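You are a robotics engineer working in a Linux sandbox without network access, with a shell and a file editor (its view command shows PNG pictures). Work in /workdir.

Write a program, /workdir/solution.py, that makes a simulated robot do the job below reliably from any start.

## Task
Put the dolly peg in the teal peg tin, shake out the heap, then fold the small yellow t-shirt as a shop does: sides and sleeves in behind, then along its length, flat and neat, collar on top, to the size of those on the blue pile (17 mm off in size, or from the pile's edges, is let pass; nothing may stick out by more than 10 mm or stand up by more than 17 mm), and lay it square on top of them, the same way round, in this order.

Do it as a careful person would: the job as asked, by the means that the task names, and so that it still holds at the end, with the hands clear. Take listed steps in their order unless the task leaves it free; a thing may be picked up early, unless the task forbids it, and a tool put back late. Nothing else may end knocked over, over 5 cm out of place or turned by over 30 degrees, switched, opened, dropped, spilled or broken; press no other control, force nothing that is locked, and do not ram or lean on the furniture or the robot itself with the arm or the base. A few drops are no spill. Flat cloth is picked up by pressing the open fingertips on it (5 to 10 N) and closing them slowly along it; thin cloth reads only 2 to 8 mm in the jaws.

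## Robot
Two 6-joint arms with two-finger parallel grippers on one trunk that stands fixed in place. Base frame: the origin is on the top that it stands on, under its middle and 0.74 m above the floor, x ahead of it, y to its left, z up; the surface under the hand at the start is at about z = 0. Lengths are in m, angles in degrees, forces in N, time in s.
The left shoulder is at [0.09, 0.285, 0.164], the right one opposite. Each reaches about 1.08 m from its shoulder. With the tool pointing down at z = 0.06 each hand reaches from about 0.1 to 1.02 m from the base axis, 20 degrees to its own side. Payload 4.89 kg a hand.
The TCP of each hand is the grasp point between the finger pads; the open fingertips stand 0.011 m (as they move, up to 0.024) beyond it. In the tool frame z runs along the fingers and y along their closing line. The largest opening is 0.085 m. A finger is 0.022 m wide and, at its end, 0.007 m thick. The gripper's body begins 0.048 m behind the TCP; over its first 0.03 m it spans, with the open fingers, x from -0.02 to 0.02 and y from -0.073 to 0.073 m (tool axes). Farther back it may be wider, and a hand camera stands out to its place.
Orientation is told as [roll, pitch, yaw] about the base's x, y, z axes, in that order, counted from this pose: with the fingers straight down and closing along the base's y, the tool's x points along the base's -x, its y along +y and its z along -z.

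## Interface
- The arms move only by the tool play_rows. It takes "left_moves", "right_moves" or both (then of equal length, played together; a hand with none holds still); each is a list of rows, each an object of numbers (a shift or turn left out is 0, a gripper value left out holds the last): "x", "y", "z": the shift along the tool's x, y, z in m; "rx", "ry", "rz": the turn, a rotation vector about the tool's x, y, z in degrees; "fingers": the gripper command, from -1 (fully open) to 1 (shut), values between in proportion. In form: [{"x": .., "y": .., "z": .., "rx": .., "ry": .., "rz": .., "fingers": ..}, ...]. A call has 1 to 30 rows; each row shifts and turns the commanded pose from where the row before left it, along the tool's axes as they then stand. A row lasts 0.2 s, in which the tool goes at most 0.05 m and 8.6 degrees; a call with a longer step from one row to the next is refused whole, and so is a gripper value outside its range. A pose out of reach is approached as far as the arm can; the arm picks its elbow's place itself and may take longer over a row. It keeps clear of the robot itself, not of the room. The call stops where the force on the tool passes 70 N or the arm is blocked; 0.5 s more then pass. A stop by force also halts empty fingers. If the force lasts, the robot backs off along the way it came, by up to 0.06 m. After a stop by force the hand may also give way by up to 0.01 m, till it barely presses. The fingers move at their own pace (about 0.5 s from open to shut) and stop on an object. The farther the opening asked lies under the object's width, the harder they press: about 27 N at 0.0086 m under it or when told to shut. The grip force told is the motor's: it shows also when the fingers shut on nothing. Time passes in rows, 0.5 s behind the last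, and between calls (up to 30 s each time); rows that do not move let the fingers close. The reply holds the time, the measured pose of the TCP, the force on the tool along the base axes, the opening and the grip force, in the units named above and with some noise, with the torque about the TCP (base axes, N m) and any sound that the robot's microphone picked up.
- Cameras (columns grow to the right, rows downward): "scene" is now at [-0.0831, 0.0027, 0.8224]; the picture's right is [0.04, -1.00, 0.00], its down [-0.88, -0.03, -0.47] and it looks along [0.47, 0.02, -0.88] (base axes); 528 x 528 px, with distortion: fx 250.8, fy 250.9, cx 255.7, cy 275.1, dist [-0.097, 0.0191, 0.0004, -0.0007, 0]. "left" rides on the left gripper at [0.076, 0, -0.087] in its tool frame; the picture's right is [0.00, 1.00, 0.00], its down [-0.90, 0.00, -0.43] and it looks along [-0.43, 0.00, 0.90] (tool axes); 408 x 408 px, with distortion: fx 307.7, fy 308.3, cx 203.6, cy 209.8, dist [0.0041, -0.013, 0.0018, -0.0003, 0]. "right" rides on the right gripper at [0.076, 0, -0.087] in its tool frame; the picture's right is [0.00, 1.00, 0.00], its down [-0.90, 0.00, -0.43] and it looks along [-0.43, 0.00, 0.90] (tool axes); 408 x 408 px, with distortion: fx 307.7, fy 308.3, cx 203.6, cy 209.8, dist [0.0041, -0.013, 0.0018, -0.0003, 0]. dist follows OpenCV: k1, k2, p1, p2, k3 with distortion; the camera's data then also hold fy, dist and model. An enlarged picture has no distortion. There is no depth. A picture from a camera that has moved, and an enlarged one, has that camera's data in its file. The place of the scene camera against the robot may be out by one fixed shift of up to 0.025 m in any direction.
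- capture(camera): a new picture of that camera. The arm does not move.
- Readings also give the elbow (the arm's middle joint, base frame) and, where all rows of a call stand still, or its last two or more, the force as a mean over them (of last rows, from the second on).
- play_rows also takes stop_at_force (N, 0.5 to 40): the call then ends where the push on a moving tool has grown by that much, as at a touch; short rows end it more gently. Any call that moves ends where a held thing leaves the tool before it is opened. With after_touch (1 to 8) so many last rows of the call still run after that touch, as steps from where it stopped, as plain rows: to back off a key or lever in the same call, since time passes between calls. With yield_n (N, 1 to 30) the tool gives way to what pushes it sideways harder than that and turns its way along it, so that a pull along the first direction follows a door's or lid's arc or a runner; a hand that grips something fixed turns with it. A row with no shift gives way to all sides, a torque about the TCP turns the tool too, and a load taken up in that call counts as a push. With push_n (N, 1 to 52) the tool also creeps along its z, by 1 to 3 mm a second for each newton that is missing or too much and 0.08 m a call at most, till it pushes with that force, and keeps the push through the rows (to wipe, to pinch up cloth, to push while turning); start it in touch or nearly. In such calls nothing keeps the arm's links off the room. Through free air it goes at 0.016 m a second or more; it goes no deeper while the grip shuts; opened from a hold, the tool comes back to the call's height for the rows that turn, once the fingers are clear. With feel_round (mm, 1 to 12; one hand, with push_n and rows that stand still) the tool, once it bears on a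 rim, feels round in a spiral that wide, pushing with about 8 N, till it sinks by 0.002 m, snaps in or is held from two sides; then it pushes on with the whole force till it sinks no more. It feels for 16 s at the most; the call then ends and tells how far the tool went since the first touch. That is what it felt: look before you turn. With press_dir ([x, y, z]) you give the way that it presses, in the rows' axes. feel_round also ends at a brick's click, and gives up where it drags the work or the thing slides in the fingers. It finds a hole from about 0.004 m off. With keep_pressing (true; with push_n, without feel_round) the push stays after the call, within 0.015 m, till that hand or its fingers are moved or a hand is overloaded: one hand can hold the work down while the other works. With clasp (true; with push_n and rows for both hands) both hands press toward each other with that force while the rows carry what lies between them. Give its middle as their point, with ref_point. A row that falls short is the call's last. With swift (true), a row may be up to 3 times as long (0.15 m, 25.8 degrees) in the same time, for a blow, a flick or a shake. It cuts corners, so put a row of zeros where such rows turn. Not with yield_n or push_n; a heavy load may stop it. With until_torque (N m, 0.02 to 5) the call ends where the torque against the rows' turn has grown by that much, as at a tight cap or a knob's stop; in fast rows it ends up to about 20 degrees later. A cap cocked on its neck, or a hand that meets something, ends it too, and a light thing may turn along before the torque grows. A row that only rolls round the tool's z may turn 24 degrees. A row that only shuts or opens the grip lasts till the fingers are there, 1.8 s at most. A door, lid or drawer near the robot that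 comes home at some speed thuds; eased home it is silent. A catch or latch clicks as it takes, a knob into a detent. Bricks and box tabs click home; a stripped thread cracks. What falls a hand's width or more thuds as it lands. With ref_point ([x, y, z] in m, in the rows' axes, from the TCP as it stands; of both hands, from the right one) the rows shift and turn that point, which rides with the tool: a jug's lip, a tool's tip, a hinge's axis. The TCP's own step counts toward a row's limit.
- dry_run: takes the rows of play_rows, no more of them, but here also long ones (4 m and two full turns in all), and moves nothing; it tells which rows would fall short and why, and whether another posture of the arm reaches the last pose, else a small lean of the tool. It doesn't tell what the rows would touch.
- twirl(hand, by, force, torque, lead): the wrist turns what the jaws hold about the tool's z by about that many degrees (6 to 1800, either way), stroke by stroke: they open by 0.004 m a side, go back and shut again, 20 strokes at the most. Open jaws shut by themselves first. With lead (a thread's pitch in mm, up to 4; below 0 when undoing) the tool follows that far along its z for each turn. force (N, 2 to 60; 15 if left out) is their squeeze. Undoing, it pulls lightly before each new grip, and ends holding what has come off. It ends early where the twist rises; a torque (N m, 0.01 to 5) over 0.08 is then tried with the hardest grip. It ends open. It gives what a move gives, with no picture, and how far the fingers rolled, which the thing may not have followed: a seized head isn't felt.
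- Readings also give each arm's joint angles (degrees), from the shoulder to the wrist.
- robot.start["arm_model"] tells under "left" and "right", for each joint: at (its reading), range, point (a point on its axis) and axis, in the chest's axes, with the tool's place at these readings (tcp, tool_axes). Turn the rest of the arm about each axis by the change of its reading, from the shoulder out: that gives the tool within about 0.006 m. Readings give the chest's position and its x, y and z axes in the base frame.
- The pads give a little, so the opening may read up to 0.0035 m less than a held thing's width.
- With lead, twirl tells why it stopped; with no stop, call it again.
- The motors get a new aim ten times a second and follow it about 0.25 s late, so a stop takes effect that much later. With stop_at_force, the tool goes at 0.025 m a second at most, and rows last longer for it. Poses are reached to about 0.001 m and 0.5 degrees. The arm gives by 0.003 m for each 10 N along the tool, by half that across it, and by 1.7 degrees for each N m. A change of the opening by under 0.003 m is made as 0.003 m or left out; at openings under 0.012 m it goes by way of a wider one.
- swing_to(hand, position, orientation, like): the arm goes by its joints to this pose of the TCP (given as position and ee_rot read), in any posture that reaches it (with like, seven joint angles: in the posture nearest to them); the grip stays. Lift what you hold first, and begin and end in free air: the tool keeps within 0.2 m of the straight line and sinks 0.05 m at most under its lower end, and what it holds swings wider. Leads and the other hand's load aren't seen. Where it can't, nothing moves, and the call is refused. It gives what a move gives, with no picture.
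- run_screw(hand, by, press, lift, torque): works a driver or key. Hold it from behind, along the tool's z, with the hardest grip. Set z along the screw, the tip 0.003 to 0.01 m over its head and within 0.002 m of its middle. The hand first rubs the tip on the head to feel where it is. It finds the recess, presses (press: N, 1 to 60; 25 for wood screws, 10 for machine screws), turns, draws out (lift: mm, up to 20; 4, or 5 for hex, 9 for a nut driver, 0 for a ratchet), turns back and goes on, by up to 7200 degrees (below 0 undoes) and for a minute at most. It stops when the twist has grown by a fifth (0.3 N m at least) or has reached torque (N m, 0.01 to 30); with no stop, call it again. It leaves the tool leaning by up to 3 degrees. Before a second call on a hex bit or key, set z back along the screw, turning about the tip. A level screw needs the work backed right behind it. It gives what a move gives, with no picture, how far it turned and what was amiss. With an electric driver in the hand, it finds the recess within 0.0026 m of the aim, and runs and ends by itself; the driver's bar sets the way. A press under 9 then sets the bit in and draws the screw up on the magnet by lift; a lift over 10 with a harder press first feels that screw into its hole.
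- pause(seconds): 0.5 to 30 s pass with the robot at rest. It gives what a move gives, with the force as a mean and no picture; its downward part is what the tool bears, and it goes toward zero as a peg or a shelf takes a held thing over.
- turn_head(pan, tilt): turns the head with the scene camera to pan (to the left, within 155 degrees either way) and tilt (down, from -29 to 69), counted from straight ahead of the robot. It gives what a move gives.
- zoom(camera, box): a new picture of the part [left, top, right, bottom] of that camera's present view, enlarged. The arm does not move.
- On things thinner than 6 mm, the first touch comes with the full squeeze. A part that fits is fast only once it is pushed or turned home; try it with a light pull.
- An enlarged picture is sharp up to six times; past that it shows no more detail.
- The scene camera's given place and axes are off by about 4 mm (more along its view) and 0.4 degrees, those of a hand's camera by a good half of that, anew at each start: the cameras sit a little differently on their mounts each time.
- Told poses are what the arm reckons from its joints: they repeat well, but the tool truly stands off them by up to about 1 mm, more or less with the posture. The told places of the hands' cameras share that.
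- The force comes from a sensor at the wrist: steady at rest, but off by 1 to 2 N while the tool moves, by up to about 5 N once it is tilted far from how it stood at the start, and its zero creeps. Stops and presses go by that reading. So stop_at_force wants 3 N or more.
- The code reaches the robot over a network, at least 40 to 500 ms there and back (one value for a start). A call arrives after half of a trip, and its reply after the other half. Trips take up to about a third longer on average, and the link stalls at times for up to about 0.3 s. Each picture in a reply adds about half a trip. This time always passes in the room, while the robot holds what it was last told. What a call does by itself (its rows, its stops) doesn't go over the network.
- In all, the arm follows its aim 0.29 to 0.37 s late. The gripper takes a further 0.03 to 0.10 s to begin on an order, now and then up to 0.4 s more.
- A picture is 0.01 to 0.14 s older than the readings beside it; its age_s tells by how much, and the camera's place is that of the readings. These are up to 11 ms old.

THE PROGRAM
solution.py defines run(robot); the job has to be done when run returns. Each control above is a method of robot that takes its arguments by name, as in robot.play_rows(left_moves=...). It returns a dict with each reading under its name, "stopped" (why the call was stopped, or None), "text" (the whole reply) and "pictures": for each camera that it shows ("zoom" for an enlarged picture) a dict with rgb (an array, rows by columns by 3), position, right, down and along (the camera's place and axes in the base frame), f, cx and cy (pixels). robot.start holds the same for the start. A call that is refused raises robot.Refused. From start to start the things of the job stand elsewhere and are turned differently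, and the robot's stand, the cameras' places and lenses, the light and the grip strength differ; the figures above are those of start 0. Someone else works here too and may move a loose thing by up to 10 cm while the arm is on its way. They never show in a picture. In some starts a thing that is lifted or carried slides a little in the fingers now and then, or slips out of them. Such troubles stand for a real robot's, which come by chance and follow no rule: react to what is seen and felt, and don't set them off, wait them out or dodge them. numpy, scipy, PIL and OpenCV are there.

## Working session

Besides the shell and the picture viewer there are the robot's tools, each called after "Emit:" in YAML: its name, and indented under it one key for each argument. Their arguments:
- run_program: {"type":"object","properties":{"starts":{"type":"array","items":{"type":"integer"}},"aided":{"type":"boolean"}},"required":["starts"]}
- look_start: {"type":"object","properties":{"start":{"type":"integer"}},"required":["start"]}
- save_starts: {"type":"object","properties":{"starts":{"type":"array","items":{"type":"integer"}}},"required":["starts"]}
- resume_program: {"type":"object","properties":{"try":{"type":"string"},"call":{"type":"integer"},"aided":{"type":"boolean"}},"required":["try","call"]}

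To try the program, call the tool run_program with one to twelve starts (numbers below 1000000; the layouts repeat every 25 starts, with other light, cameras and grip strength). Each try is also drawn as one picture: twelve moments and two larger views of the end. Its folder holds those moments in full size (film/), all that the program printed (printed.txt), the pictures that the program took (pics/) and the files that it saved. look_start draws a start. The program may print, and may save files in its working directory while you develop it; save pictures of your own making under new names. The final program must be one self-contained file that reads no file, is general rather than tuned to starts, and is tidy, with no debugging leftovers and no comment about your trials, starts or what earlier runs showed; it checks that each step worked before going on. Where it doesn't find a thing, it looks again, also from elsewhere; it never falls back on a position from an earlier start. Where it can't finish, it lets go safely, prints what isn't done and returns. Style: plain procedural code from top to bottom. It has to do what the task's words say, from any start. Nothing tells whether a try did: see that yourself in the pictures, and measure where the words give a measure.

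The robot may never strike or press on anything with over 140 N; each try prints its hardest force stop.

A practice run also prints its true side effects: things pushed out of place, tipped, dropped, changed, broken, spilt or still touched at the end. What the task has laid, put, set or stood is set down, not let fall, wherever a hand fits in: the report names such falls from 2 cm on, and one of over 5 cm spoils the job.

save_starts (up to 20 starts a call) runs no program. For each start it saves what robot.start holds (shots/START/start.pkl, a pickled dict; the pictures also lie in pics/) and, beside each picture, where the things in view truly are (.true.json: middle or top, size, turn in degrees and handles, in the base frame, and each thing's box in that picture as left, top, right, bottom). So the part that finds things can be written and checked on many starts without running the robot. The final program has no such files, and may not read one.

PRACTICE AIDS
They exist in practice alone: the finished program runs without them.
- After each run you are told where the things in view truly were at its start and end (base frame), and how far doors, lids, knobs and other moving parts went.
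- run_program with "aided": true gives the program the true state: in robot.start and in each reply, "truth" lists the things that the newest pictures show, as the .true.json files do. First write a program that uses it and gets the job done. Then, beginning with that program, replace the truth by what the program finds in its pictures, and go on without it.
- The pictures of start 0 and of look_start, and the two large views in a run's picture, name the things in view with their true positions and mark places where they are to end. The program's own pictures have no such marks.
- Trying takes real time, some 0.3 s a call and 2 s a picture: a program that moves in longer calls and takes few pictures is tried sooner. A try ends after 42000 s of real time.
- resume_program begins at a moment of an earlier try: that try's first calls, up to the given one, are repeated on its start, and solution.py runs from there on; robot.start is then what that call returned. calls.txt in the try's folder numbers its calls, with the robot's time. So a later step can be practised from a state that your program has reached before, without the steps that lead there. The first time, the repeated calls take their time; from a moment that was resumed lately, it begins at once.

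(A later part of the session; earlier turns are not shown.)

View /workdir/tmp/a.png

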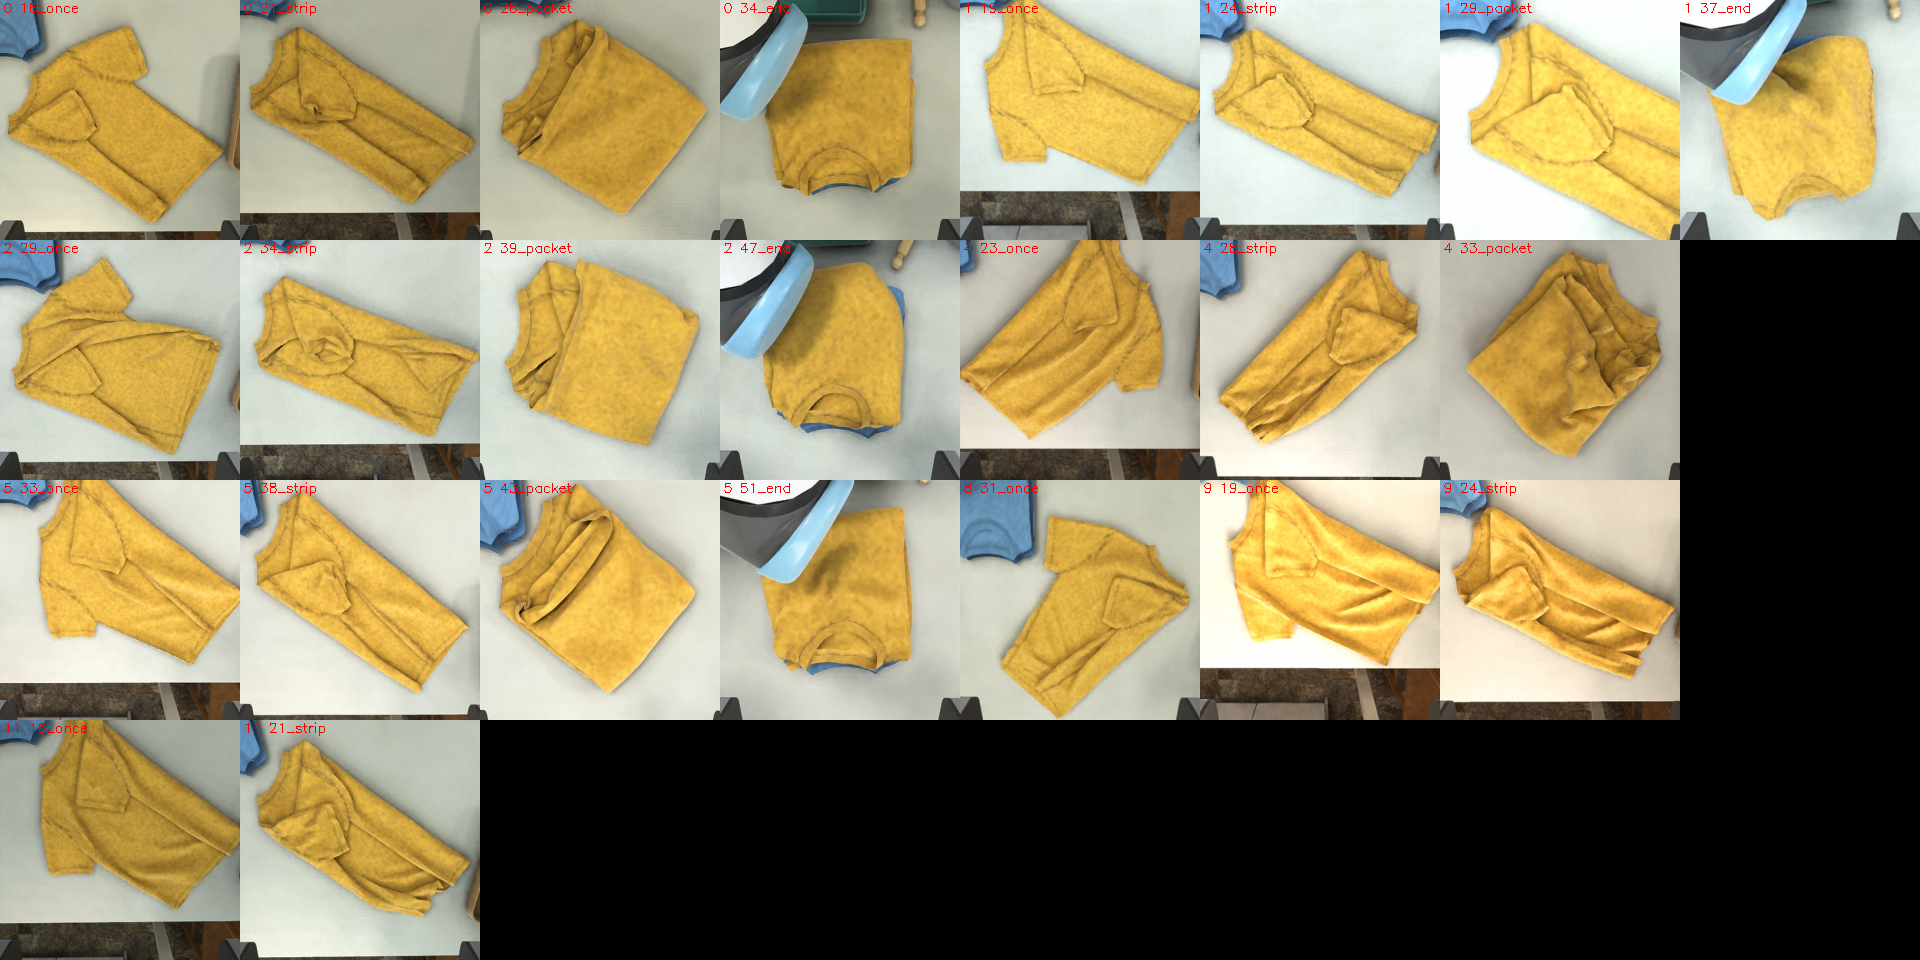

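```bash
cd /workdir && for s in 0 1 2 4 5; do echo "--- $s"; grep -m1 "^{" runs/021_start$s/log.txt; grep -A9 '== hem' runs/021_start$s/log.txt | grep -v TRUTH | cut -c1-200 | head -9; done; sed -n '/^def slide_of/,/^def corner_grip/p' old/v21/p4_cloth.py; sed -n '/^def pinch/,/^def corner_grip/p' old/v21/p4_cloth.py
```

```text
--- 0
{'push': 7, 'w': 0.03, 'gap2': -0.003, 'tilt': 0, 'hem_v': 0.028, 'touch': 0.008, 'pitch': 40, 'w3': 0.032, 'gap3': 0.005, 'w4': 0.046, 'gap4': 0.006}
== hem
spots [[-0.081, 0.423], [0.077, 0.448]] goals [[-0.079, 0.028], [0.078, 0.028]]
   dry: every row is in reach
  t=147.7 l [0.5664, 0.2603, 0.033] [-9, -10, -32] w=0.0320 F=[-0.4, -0.7, 0.3] r [0.6919, 0.1511, 0.0329] [9, -10, 147] w=0.0324 F=[-0.2, -0.4, 0.6] 
  t=155.0 l [0.5595, 0.2443, 0.028] [-9, -10, -32] w=0.0031 F=[0.4, 0.8, 6.8] r [0.6824, 0.1366, 0.0274] [9, -10, 147] w=0.0035 F=[0.1, -0.1, 7.1] 
  t=157.5 l [0.4565, 0.0898, 0.1816] [0, -10, -33] w=0.0031 F=[-0.4, -0.1, -0.3] r [0.5898, -0.0098, 0.1716] [0, -10, 148] w=0.0035 F=[0.2, -0.1, 0.4] 
  t=160.1 l [0.3518, -0.0712, 0.0407] [26, -9, -35] w=0.0031 F=[-0.9, 2.2, -0.3] r [0.4928, -0.1607, 0.0405] [-25, -10, 150] w=0.0035 F=[0.5, 1.0, 0.3] 
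  t=162.7 l [0.3394, -0.0944, 0.094] [0, -10, -33] w=0.0300 F=[-0.7, -0.9, -0.6] r [0.4793, -0.1834, 0.0936] [0, -10, 148] w=0.0296 F=[0.1, -0.2, 0.2] 
  t=167.6 l [0.4683, -0.058, 0.343] [0, 8, 0] w=0.0850 F=[-0.6, -0.3, 0.4] r [0.421, -0.4802, 0.2729] [0, 0, 0] w=0.0850 F=[0.1, 0.3, 0.0] 
--- 1
{'push': 7, 'w': 0.036, 'gap2': -0.003, 'tilt': 0, 'hem_v': 0.028, 'touch': 0.008, 'pitch': 25, 'w3': 0.04, 'gap3': -0.004, 'w4': 0.04, 'gap4': -0.004}
== hem
spots [[-0.074, 0.429], [0.077, 0.438]] goals [[-0.074, 0.028], [0.077, 0.028]]
   dry: every row is in reach
  t=189.5 l [0.4999, 0.2424, 0.0334] [-7, -10, -26] w=0.0405 F=[0.4, -1.0, 0.3] r [0.6332, 0.1659, 0.034] [7, -10, 153] w=0.0405 F=[0.6, 1.6, 0.4] 
  t=191.6 l [0.4973, 0.2393, 0.0309] [-7, -10, -26] w=0.0177 F=[-0.8, -0.9, 0.1] r [0.6335, 0.1609, 0.028] [7, -10, 153] w=0.0167 F=[-0.1, 0.5, 1.2] stopped in row 7 (left hand): the force on the tool
  t=194.2 l [0.416, 0.0793, 0.1676] [0, -10, -27] w=0.0203 F=[-0.1, -0.7, -0.7] r [0.5561, 0.0038, 0.1624] [0, -10, 154] w=0.0196 F=[0.9, 1.9, 0.3]  stops so far: 1, the hardest at 70 N
  t=197.3 l [0.3402, -0.0749, 0.0401] [25, -10, -29] w=0.0203 F=[0.5, -0.9, -0.2] r [0.4817, -0.144, 0.0398] [-25, -10, 156] w=0.0196 F=[1.7, 0.7, -0.4]  stops so far: 1, the hardest at 70 N
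  t=200.6 l [0.3287, -0.098, 0.0934] [0, -10, -26] w=0.0304 F=[-0.1, -0.7, -1.1] r [0.4706, -0.1696, 0.0934] [0, -10, 153] w=0.0296 F=[0.5, 1.9, -0.1]  stops so far: 1, the hardest at 70 N
  t=205.7 l [0.4608, -0.0644, 0.3402] [0, 10, 0] w=0.0851 F=[-0.4, -0.3, -0.5] r [0.4197, -0.4802, 0.2729] [0, 0, 0] w=0.0851 F=[0.2, 1.4, -0.3]  stops so far: 1, the hardest at 70 N
--- 2
{'push': 10, 'w': 0.03, 'gap2': -0.003, 'tilt': 0, 'hem_v': 0.028, 'touch': 0.008, 'pitch': 40, 'w3': 0.032, 'gap3': 0.005, 'w4': 0.058, 'gap4': 0.006}
== hem
spots [[-0.086, 0.434], [0.086, 0.427]] goals [[-0.085, 0.028], [0.087, 0.028]]
   dry: every row is in reach
  t=306.5 l [0.5278, 0.2043, 0.034] [-9, -10, -22] w=0.0320 F=[0.1, -0.4, 0.6] r [0.6969, 0.1424, 0.0344] [-9, 10, -23] w=0.0315 F=[0.3, -0.2, 0.1] 
  t=313.9 l [0.5218, 0.1883, 0.0264] [-9, -10, -22] w=0.0037 F=[-2.7, 3.7, 10.9] r [0.6869, 0.1279, 0.0263] [-9, 10, -23] w=0.0023 F=[0.8, 1.2, 11.1] 
  t=316.7 l [0.4519, 0.0264, 0.1716] [0, -10, -22] w=0.0032 F=[0.3, -0.7, 0.8] r [0.6195, -0.0394, 0.1731] [0, 10, -22] w=0.0023 F=[0.2, 0.7, -0.7] 
  t=319.3 l [0.3847, -0.1413, 0.0407] [25, -10, -25] w=0.0032 F=[1.1, -0.7, 1.7] r [0.5507, -0.2093, 0.0407] [25, 10, -20] w=0.0023 F=[-0.5, 0.5, -0.6] 
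  t=322.5 l [0.3744, -0.1661, 0.0932] [0, -10, -22] w=0.0299 F=[-0.4, -0.3, -0.1] r [0.5408, -0.2333, 0.0933] [0, 10, -22] w=0.0304 F=[0.0, -0.1, -0.4] 
  t=325.1 l [0.4741, -0.1128, 0.3492] [0, 3, 0] w=0.0851 F=[-1.3, -0.3, -1.5] r [0.4184, -0.4804, 0.2719] [0, 0, 0] w=0.0851 F=[0.7, 0.5, -0.2] 
--- 4
{'push': 7, 'w': 0.03, 'gap2': 0.004, 'tilt': 0, 'hem_v': 0.028, 'touch': 0.008, 'pitch': 40, 'w3': 0.032, 'gap3': 0.005, 'w4': 0.04, 'gap4': -0.004}
== hem
spots [[-0.072, 0.428], [0.042, 0.436]] goals [[-0.056, 0.028], [0.058, 0.028]]
   dry: every row is in reach
  t=213.4 l [0.6344, -0.1309, 0.0334] [-9, -10, -136] w=0.0320 F=[-0.3, -0.4, -1.2] r [0.5406, -0.2089, 0.0317] [9, -10, 43] w=0.0320 F=[0.2, 0.3, 0.5] 
  t=220.7 l [0.623, -0.1186, 0.0288] [-9, -10, -136] w=0.0023 F=[0.8, -1.7, 6.1] r [0.5317, -0.1945, 0.0271] [9, -10, 42] w=0.0072 F=[1.5, -0.8, 7.0] 
  t=223.2 l [0.5046, 0.0199, 0.1751] [0, -10, -136] w=0.0023 F=[0.3, -1.2, -1.0] r [0.4145, -0.061, 0.1729] [0, -10, 44] w=0.0044 F=[0.2, 0.2, 0.1] 
  t=225.6 l [0.3837, 0.1585, 0.0406] [25, -10, -139] w=0.0023 F=[-0.3, -1.2, 0.6] r [0.2955, 0.0751, 0.0395] [-26, -10, 46] w=0.0044 F=[1.1, 0.3, 1.1] 
  t=228.3 l [0.3658, 0.1795, 0.0934] [0, -10, -136] w=0.0304 F=[0.4, -1.1, -1.1] r [0.2771, 0.0951, 0.0937] [0, -10, 43] w=0.0304 F=[0.5, 0.6, -0.4] 
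  t=232.8 l [0.437, 0.0665, 0.3366] [0, 15, 0] w=0.0852 F=[0.2, -1.0, -1.8] r [0.4201, -0.4787, 0.2759] [0, 0, 0] w=0.0852 F=[0.1, 0.3, -0.2] 
--- 5
{'push': 7, 'w': 0.036, 'gap2': 0.004, 'tilt': 0, 'hem_v': 0.028, 'touch': 0.008, 'pitch': 25, 'w3': 0.04, 'gap3': -0.004, 'w4': 0.058, 'gap4': 0.006}
== hem
spots [[-0.074, 0.442], [0.076, 0.428]] goals [[-0.074, 0.028], [0.076, 0.028]]
   dry: every row is in reach
  t=320.4 l [0.513, 0.2495, 0.0332] [-7, -10, -36] w=0.0409 F=[-0.1, -0.5, 1.0] r [0.6489, 0.1651, 0.0325] [7, -10, 143] w=0.0409 F=[-1.2, -0.8, 0.1] 
  t=327.7 l [0.5045, 0.2294, 0.0276] [-7, -10, -36] w=0.0063 F=[0.9, 0.9, 5.3] r [0.6361, 0.148, 0.0282] [8, -10, 143] w=0.0040 F=[-1.7, -0.7, 7.6] 
  t=330.0 l [0.4071, 0.1031, 0.1597] [0, -10, -37] w=0.0059 F=[0.7, -0.1, -0.5] r [0.5382, 0.0144, 0.1644] [0, -10, 143] w=0.0040 F=[-0.6, 0.2, -0.4] 
  t=332.4 l [0.3081, -0.0288, 0.0404] [26, -10, -39] w=0.0059 F=[0.3, -0.4, -0.6] r [0.4358, -0.1234, 0.0413] [-25, -9, 146] w=0.0040 F=[0.8, -0.3, 0.9] 
  t=335.1 l [0.294, -0.0507, 0.0934] [0, -10, -37] w=0.0300 F=[0.2, -0.3, -0.6] r [0.4212, -0.1451, 0.0933] [0, -10, 143] w=0.0300 F=[-0.5, -0.8, -0.2] 
  t=339.8 l [0.4549, -0.0374, 0.3354] [0, 15, 0] w=0.0851 F=[0.4, 0.0, 0.2] r [0.4197, -0.4799, 0.273] [0, 0, 0] w=0.0851 F=[-0.3, -0.5, -0.9] 
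def pinch(robot, grips, others=None, thickness=0.003):
    """Presses the open fingertips on the cloth and closes them along it.

    A grip is a stance and a direction: the finger on that side stays on the stance's place and the other one
    comes to it, so that the cloth on that side is not pulled along. With no direction both fingers move."""
    goals, slides = dict(others or {}), {}
    for hand, (s, still) in grips.items():
        line = tool_axes(s)[:, 1]
        slides[hand] = 0.5 * s[6] * np.round(line[:2] @ still)
        goals[hand] = s.copy()
        goals[hand][:3] += [0, 0, max(thickness, (s[6] + 0.007) * abs(line[2])) + 0.005] - slides[hand] * line
    travel(robot, goals)
    rows = {}
    for hand, (s, _) in grips.items():
        miss = tool_axes(s).T @ (goals[hand] - standing(hand))[:3] + [0, 0, 0.005]
        slide = {'y': float(slides[hand] / 4)}
        rows[hand] = [dict(zip('xyz', miss.tolist())), {'z': 0.0}, {'z': 0.0}, {'z': 0.0}, slide]
        rows[hand] += [dict(slide, fingers=fingers(s[6] * part)) for part in (0.75, 0.5, 0.25)] + [{'fingers': 1.0}]
    play(robot, rows, push_n=VAR['push'])
    for hand, (s, _) in grips.items():
        NOW['aim'][hand] = varied(s, width=0)
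    check_hold(*grips)


def corner_grip(hand, mask, tip):
```

```bash
cd /workdir && for s in 15 22; do echo "--- $s"; grep -A10 '== hem' runs/025_start$s/log.txt | grep -v TRUTH | cut -c1-200 | head -10; done; for s in 0 2 5; do grep -B2 'SEEN \(strip\|packet\|end\)' runs/021_start$s/log.txt | grep TRUTH | tail -3| cut -c1-700; done
```

```text
--- 15
== hem
spots [[-0.076, 0.413], [0.053, 0.434]] goals [[-0.065, 0.028], [0.063, 0.028]]
   dry: every row is in reach
splay 6 heel 0
  t=215.9 l [0.5131, 0.1907, 0.0334] [-9, -6, -33] w=0.0336 F=[0.1, -0.1, 1.0] r [0.61, 0.0978, 0.0298] [9, -6, 145] w=0.0339 F=[-0.1, 0.3, 0.8] 
  t=223.2 l [0.5049, 0.175, 0.0265] [-8, -6, -33] w=0.0028 F=[1.4, 0.8, 7.6] r [0.6026, 0.0839, 0.0281] [9, -5, 145] w=0.0035 F=[-0.3, 0.0, 7.8] 
  t=224.1 l [0.5036, 0.1759, 0.0325] [-8, -6, -33] w=0.0028 F=[0.0, 0.6, 0.7] r [0.6007, 0.083, 0.0326] [9, -5, 145] w=0.0032 F=[-0.5, 0.3, 0.2] 
GRIP 0 0.0027 [('left', np.float64(0.034), 0.0028), ('right', np.float64(0.034), 0.0032)]
  t=228.2 l [0.2921, -0.118, 0.0392] [25, -5, -37] w=0.0028 F=[1.4, 0.8, 1.6] r [0.404, -0.1926, 0.0405] [-25, -5, 149] w=0.0032 F=[0.4, -0.8, 0.1] 
  t=230.5 l [0.2781, -0.1388, 0.0833] [0, -6, -36] w=0.0297 F=[1.0, -0.2, -0.2] r [0.3882, -0.2136, 0.0835] [0, -6, 147] w=0.0304 F=[0.5, 0.0, 0.4] 
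--- 22
== hem
spots [[-0.066, 0.419], [0.053, 0.434]] goals [[-0.059, 0.028], [0.06, 0.028]]
   dry: every row is in reach
splay 6 heel 0
  t=367.5 l [0.524, 0.1779, 0.0325] [-8, -6, -36] w=0.0340 F=[0.0, 0.2, 0.1] r [0.6179, 0.0891, 0.0306] [8, -6, 142] w=0.0340 F=[-0.7, -0.1, 0.6]  stops so far: 1, the hardest at 70 N
  t=371.4 l [0.5153, 0.1626, 0.0278] [-9, -6, -36] w=0.0040 F=[0.1, 2.0, 7.0] r [0.6022, 0.0774, 0.0268] [9, -6, 142] w=0.0036 F=[-1.1, 0.8, 7.3]  stops so far: 1, the hardest at 70 N
  t=372.5 l [0.5138, 0.1637, 0.0331] [-9, -6, -36] w=0.0040 F=[0.2, 0.3, -0.1] r [0.6032, 0.0776, 0.0326] [9, -6, 142] w=0.0036 F=[-0.3, -0.3, -0.1]  stops so far: 1, the hardest at 70 N
GRIP 0 0.0027 [('left', np.float64(0.034), 0.004), ('right', np.float64(0.034), 0.0036)]
  t=376.8 l [0.2904, -0.1184, 0.0399] [25, -5, -40] w=0.0040 F=[-0.2, 1.1, 1.2] r [0.3888, -0.1925, 0.0416] [-25, -5, 145] w=0.0036 F=[0.3, -0.9, 0.8]  stops so far: 1, the hardest at 70 N
  t=379.3 l [0.2762, -0.1407, 0.0829] [0, -6, -39] w=0.0301 F=[-0.4, 0.4, -0.6] r [0.3738, -0.2153, 0.0822] [0, -6, 144] w=0.0304 F=[-0.5, -0.5, -0.6]  stops so far: 1, the hardest at 70 N
   TRUTH {'centre': [0.507, 0.018, 0.007], 'corners': [[0.334, -0.084, 0.008], [0.483, -0.194, 0.003], [0.704, 0.142, 0.012], [0.549, 0.267, 0.01]], 'top_z': 0.027, 'own_corners': [[0.58, 0.253, 0.014], [0.647, 0.177, 0.015], [0.409, -0.052, 0.015], [0.469, -0.074, 0.024]], 'lies_open': 0.55, 'neck': [0.407, -0.148, 0.002]}
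   TRUTH {'centre': [0.465, -0.051, 0.012], 'corners': [[0.33, -0.088, 0.006], [0.478, -0.199, 0.001], [0.595, -0.02, 0.013], [0.44, 0.084, 0.025]], 'top_z': 0.039, 'own_corners': [[0.361, -0.09, 0.014], [0.448, -0.149, 0.012], [0.404, -0.057, 0.013], [0.466, -0.08, 0.023]], 'lies_open': 0.3, 'neck': [0.403, -0.152, 0.002]}
   TRUTH {'centre': [0.515, -0.027, 0.009], 'corners': [[0.369, -0.159, 0.007], [0.532, -0.227, 0.017], [0.714, 0.143, 0.002], [0.515, 0.218, 0.005]], 'top_z': 0.044, 'own_corners': [[0.533, 0.194, 0.004], [0.661, 0.157, 0.008], [0.445, -0.099, 0.005], [0.507, -0.116, 0.012]], 'lies_open': 0.57, 'neck': [0.448, -0.207, 0.002]}
   TRUTH {'centre': [0.484, -0.096, 0.014], 'corners': [[0.369, -0.178, 0.005], [0.533, -0.237, 0.01], [0.62, -0.04, 0.023], [0.433, 0.012, 0.031]], 'top_z': 0.055, 'own_corners': [[0.395, -0.135, 0.019], [0.52, -0.195, 0.022], [0.44, -0.111, 0.005], [0.504, -0.125, 0.011]], 'lies_open': 0.32, 'neck': [0.451, -0.221, 0.002]}
   TRUTH {'centre': [0.456, 0.036, 0.007], 'corners': [[0.267, -0.061, 0.014], [0.429, -0.161, 0.008], [0.667, 0.179, 0.012], [0.515, 0.272, 0.002]], 'top_z': 0.025, 'own_corners': [[0.589, 0.202, 0.012], [0.654, 0.172, 0.012], [0.384, -0.02, 0.017], [0.422, -0.098, 0.01]], 'lies_open': 0.56, 'neck': [0.339, -0.121, 0.002]}
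   TRUTH {'centre': [0.403, -0.037, 0.012], 'corners': [[0.256, -0.065, 0.012], [0.413, -0.176, 0.005], [0.532, -0.027, 0.012], [0.392, 0.093, 0.016]], 'top_z': 0.037, 'own_corners': [[0.352, -0.103, 0.009], [0.412, -0.139, 0.028], [0.374, -0.036, 0.014], [0.408, -0.114, 0.005]], 'lies_open': 0.29, 'neck': [0.325, -0.13, 0.002]}
```

```bash
cd /workdir && for d in 021_start0 021_start1 021_start2 021_start4 021_start5 021_start9 021_start11 025_start12 025_start15 025_start22; do echo "--- $d"; grep -h 'PROFILE \(once\|strip\|packet\|end\)\|^spots' runs/$d/log.txt | tr -s ' ' | cut -c1-220; done
```

```text
--- 021_start0
PROFILE once [0.387, -0.147, 234.972] lo [-99. -93. -90. -88. -86. -88. -90. -93. -96. -97.] hi [141. 197. 233. 213. 150. 149. 150. 151. 152. 152.] v -3.0 442.0
spots [[0.233, 0.115], [0.152, 0.425]] goals [[-0.04, 0.115], [0.024, 0.425]]
PROFILE strip [0.398, -0.154, 237.507] lo [ -96. -93. -92. -90. -90. -91. -93. -95. -98. -101.] hi [93. 93. 91. 90. 94. 95. 95. 96. 97. 97.] v -5.0 449.0
spots [[-0.081, 0.423], [0.077, 0.448]] goals [[-0.079, 0.028], [0.078, 0.028]]
PROFILE packet [0.396, -0.157, 236.193] lo [ -98. -101. -101. -100. -99. nan nan nan nan nan] hi [ 95. 100. 103. 104. 102. nan nan nan nan nan] v -6.0 234.0
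PROFILE end [0.325, -0.182, 3.0] lo [ -97. -99. -100. -103. -100. nan nan nan nan nan] hi [ 98. 99. 104. 87. 57. nan nan nan nan nan] v 11.0 220.0
--- 021_start1
PROFILE once [0.387, -0.173, 243.787] lo [-149. -203. -230. -212. -154. -153. -151. -150. -149. -148.] hi [102. 96. 92. 90. 91. 91. 92. 94. 96. 99.] v -3.0 450.0
spots [[-0.236, 0.106], [-0.147, 0.42]] goals [[0.048, 0.106], [-0.028, 0.42]]
PROFILE strip [0.385, -0.166, 243.495] lo [-90. -91. -93. -93. -93. -94. -93. -87. -93. -94.] hi [96. 93. 91. 88. 89. 89. 90. 92. 94. 98.] v -6.0 445.0
spots [[-0.074, 0.429], [0.077, 0.438]] goals [[-0.074, 0.028], [0.077, 0.028]]
PROFILE packet [0.38, -0.166, 241.941] lo [-93. -92. -93. -92. -91. -91. -92. -90. nan nan] hi [95. 92. 91. 91. 93. 94. 60. -2. nan nan] v -2.0 350.0
PROFILE end [0.338, -0.209, 7.0] lo [ -98. -101. -103. -104. -99. nan nan nan nan nan] hi [110. 111. 112. 119. 21. nan nan nan nan nan] v -23.0 219.0
--- 021_start2
PROFILE once [0.445, -0.217, 246.837] lo [ -91. -93. -94. -94. -93. -95. -97. -101. -100. -105.] hi [146. 190. 235. 215. 156. 162. 174. 183. 185. 185.] v -0.0 439.0
spots [[0.237, 0.114], [0.186, 0.391]] goals [[-0.049, 0.114], [-0.027, 0.391]]
PROFILE strip [0.451, -0.218, 247.804] lo [ -91. -93. -95. -95. -97. -98. -101. -101. -103. -106.] hi [ 96. 95. 93. 93. 95. 98. 100. 100. 104. 106.] v -2.0 434.0
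spots [[-0.086, 0.434], [0.086, 0.427]] goals [[-0.085, 0.028], [0.087, 0.028]]
PROFILE packet [0.455, -0.227, 251.684] lo [ -97. -101. -105. -108. -107. -15. nan nan nan nan] hi [ 97. 112. 110. 108. 97. 4. nan nan nan nan] v -7.0 237.0
PROFILE end [0.323, -0.205, -5.0] lo [-93. -89. -86. -82. -68. -31. nan nan nan nan] hi [ 92. 104. 106. 77. 56. 12. nan nan nan nan] v 15.0 243.0
--- 021_start4
PROFILE once [0.308, 0.154, 133.367] lo [-93. -91. -91. -91. -91. -91. -93. -94. -95. -97.] hi [148. 205. 236. 210. 152. 149. 148. 146. 141. 133.] v -2.0 438.0
spots [[0.236, 0.121], [0.13, 0.422]] goals [[-0.046, 0.121], [0.045, 0.422]]
PROFILE strip [0.308, 0.15, 133.431] lo [-96. -93. -95. -94. -93. -93. -94. -93. -92. -92.] hi [97. 97. 92. 93. 94. 96. 94. 86. 74. 62.] v -3.0 436.0
spots [[-0.072, 0.428], [0.042, 0.436]] goals [[-0.056, 0.028], [0.058, 0.028]]
PROFILE packet [0.296, 0.158, 137.055] lo [-98. -98. -98. -96. -94. 14. nan nan nan nan] hi [ 96. 98. 95. 98. 102. 49. nan nan nan nan] v -5.0 238.0
--- 021_start5
PROFILE once [0.342, -0.132, 235.665] lo [-141. -188. -232. -211. -186. -136. -130. -123. -117. -112.] hi [93. 95. 91. 89. 88. 89. 91. 90. 91. 93.] v -8.0 443.0
spots [[-0.233, 0.129], [-0.11, 0.426]] goals [[0.044, 0.129], [-0.075, 0.426]]
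PROFILE strip [0.336, -0.127, 233.431] lo [-96. -95. -96. -97. -96. -96. -97. -96. -96. -94.] hi [99. 97. 95. 94. 95. 95. 97. 95. 95. 96.] v -10.0 448.0
spots [[-0.074, 0.442], [0.076, 0.428]] goals [[-0.074, 0.028], [0.076, 0.028]]
PROFILE packet [0.32, -0.138, 230.868] lo [-97. -98. -99. -98. -96. nan nan nan nan nan] hi [99. 99. 95. 97. 97. nan nan nan nan nan] v -5.0 233.0
PROFILE end [0.339, -0.225, 2.0] lo [-99. -99. -99. -94. -88. nan nan nan nan nan] hi [ 95. 98. 104. 49. 19. nan nan nan nan nan] v 15.0 233.0
--- 021_start9
PROFILE once [0.393, -0.142, 243.39] lo [-135. -192. -232. -206. -147. -149. -149. -149. -148. -150.] hi [97. 93. 86. 84. 86. 87. 88. 91. 92. 94.] v -3.0 439.0
spots [[-0.232, 0.122], [-0.15, 0.423]] goals [[0.035, 0.122], [-0.031, 0.423]]
PROFILE strip [0.391, -0.139, 242.179] lo [-96. -93. -92. -93. -94. -99. -99. -98. -94. -89.] hi [99. 97. 91. 89. 91. 91. 93. 95. 96. 99.] v -3.0 439.0
spots [[-0.069, 0.439], [0.079, 0.427]] goals [[-0.072, 0.028], [0.076, 0.028]]
--- 021_start11
PROFILE once [0.335, -0.104, 235.613] lo [-129. -189. -235. -210. -183. -150. -150. -150. -147. -146.] hi [87. 91. 89. 88. 88. 89. 91. 91. 91. 93.] v -1.0 438.0
spots [[-0.235, 0.125], [-0.146, 0.409]] goals [[0.041, 0.125], [-0.035, 0.409]]
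PROFILE strip [0.335, -0.102, 234.622] lo [ -89. -96. -96. -96. -97. -98. -99. -100. -87. -69.] hi [96. 94. 94. 93. 94. 96. 96. 96. 97. 99.] v -0.0 434.0
spots [[-0.049, 0.424], [0.079, 0.431]] goals [[-0.064, 0.028], [0.065, 0.028]]
--- 025_start12
PROFILE once [0.318, -0.201, 234.983] lo [-91. -84. -86. -83. -83. -85. -87. -86. -87. -92.] hi [109. 205. 227. 208. 152. 150. 149. 149. 149. 148.] v -6.0 436.0
spots [[0.232, 0.102], [0.146, 0.419]] goals [[-0.034, 0.102], [0.026, 0.419]]
PROFILE strip [0.314, -0.198, 234.762] lo [-96. -93. -91. -89. -87. -89. -90. -89. -89. -93.] hi [86. 93. 90. 91. 92. 92. 92. 91. 89. 91.] v -5.0 440.0
spots [[-0.074, 0.424], [0.07, 0.44]] goals [[-0.073, 0.028], [0.071, 0.028]]
PROFILE packet [0.311, -0.228, 244.889] lo [-96. -95. -93. -94. -98. nan nan nan nan nan] hi [ 97. 104. 97. 95. 95. nan nan nan nan nan] v -6.0 233.0
--- 025_start15
PROFILE once [0.334, -0.202, 240.092] lo [ -80. -73. -78. -83. -86. -89. -94. -98. -103. -112.] hi [137. 200. 235. 211. 184. 138. 132. 126. 117. 107.] v -1.0 437.0
spots [[0.235, 0.118], [0.103, 0.42]] goals [[-0.025, 0.118], [0.026, 0.42]]
PROFILE strip [0.32, -0.193, 235.867] lo [-98. -97. -96. -98. -97. -94. -95. -94. -93. -96.] hi [ 90. 97. 99. 99. 100. 100. 96. 89. 81. 72.] v 3.0 434.0
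spots [[-0.076, 0.413], [0.053, 0.434]] goals [[-0.065, 0.028], [0.063, 0.028]]
PROFILE packet [0.31, -0.212, 236.681] lo [ -95. -97. -99. -101. -100. nan nan nan nan nan] hi [ 93. 97. 100. 106. 107. nan nan nan nan nan] v 0.0 231.0
PROFILE end [0.324, -0.264, -6.953] lo [ -91. -107. -105. -101. -62. nan nan nan nan nan] hi [96. 97. 90. 83. 73. nan nan nan nan nan] v 8.0 229.0
--- 025_start22
PROFILE once [0.312, -0.196, 233.569] lo [-95. -89. -91. -91. -90. -88. -88. -88. -88. -88.] hi [133. 189. 229. 206. 180. 142. 139. 138. 137. 136.] v -7.0 442.0
spots [[0.229, 0.121], [0.134, 0.424]] goals [[-0.043, 0.121], [0.042, 0.424]]
PROFILE strip [0.313, -0.195, 232.894] lo [-94. -92. -93. -94. -92. -90. -88. -88. -86. -85.] hi [93. 94. 92. 92. 93. 95. 94. 90. 85. 72.] v -7.0 438.0
spots [[-0.066, 0.419], [0.053, 0.434]] goals [[-0.059, 0.028], [0.06, 0.028]]
PROFILE packet [0.295, -0.213, 230.756] lo [-93. -92. -95. -96. -94. nan nan nan nan nan] hi [89. 94. 97. 97. 96. nan nan nan nan nan] v 11.0 230.0
```

```bash
cd /workdir && python3 - <<'E'
import cv2,numpy as np
fs=['runs/025_start15/z26_strip.png','runs/025_start15/z30_packet.png','runs/025_start22/z38_strip.png','runs/025_start22/z42_packet.png','runs/025_start12/z23_strip.png','runs/025_start12/z27_packet.png']
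ims=[cv2.resize(cv2.imread(f),(640,640),interpolation=cv2.INTER_CUBIC) for f in fs]
print(cv2.imread(fs[0]).shape)
cv2.imwrite('tmp/a.png',np.vstack([np.hstack(ims[0::2]),np.hstack(ims[1::2])]))
E
```

```text
(408, 408, 3)
```

View /workdir/tmp/a.png

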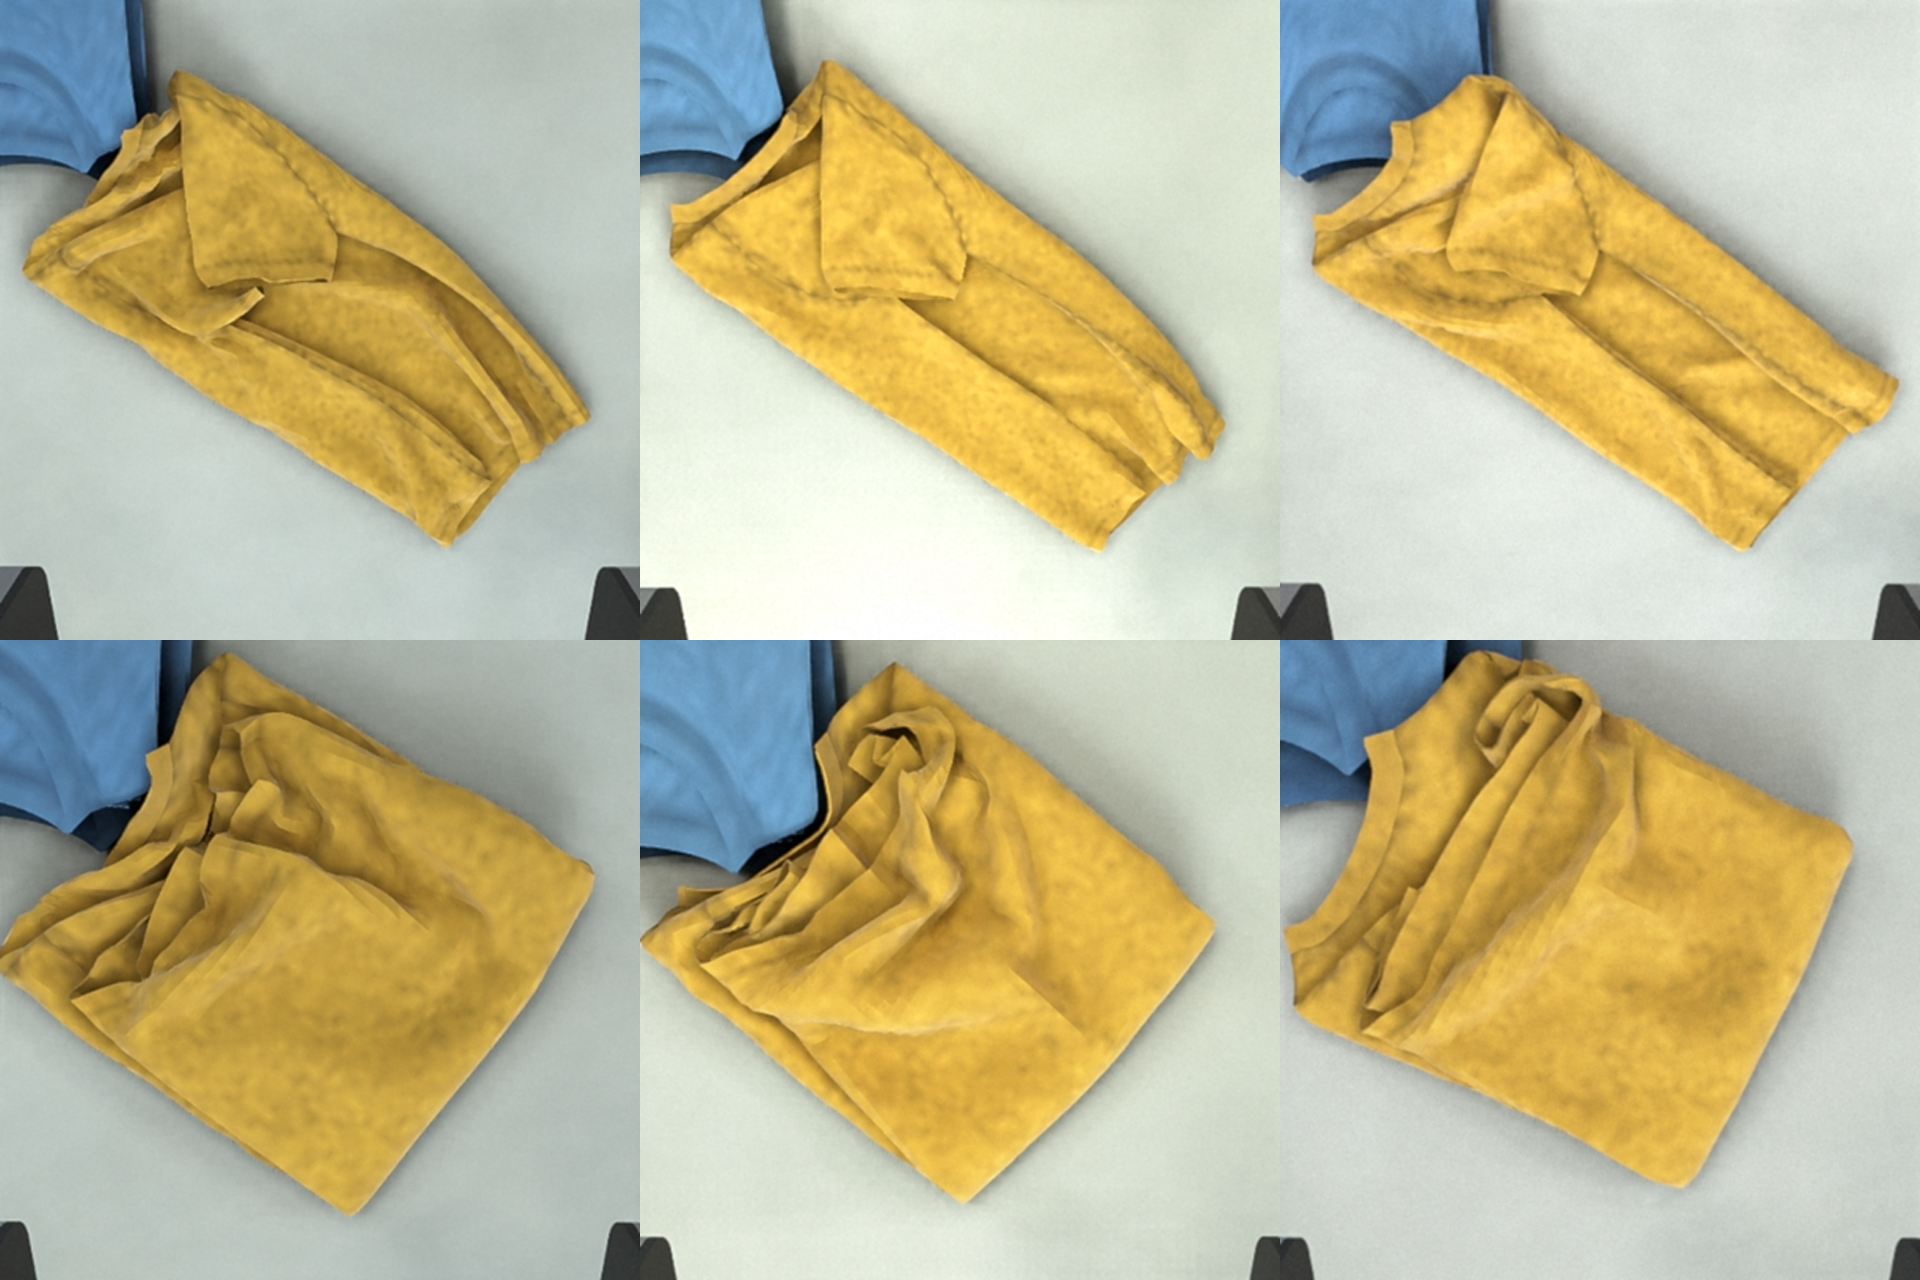

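```bash
cd /workdir && python3 vm.py 025 '^v.*(fit|trail)' 0.53 12 13 14 15 16 17
```

```text
(2120, 1952, 3)
```

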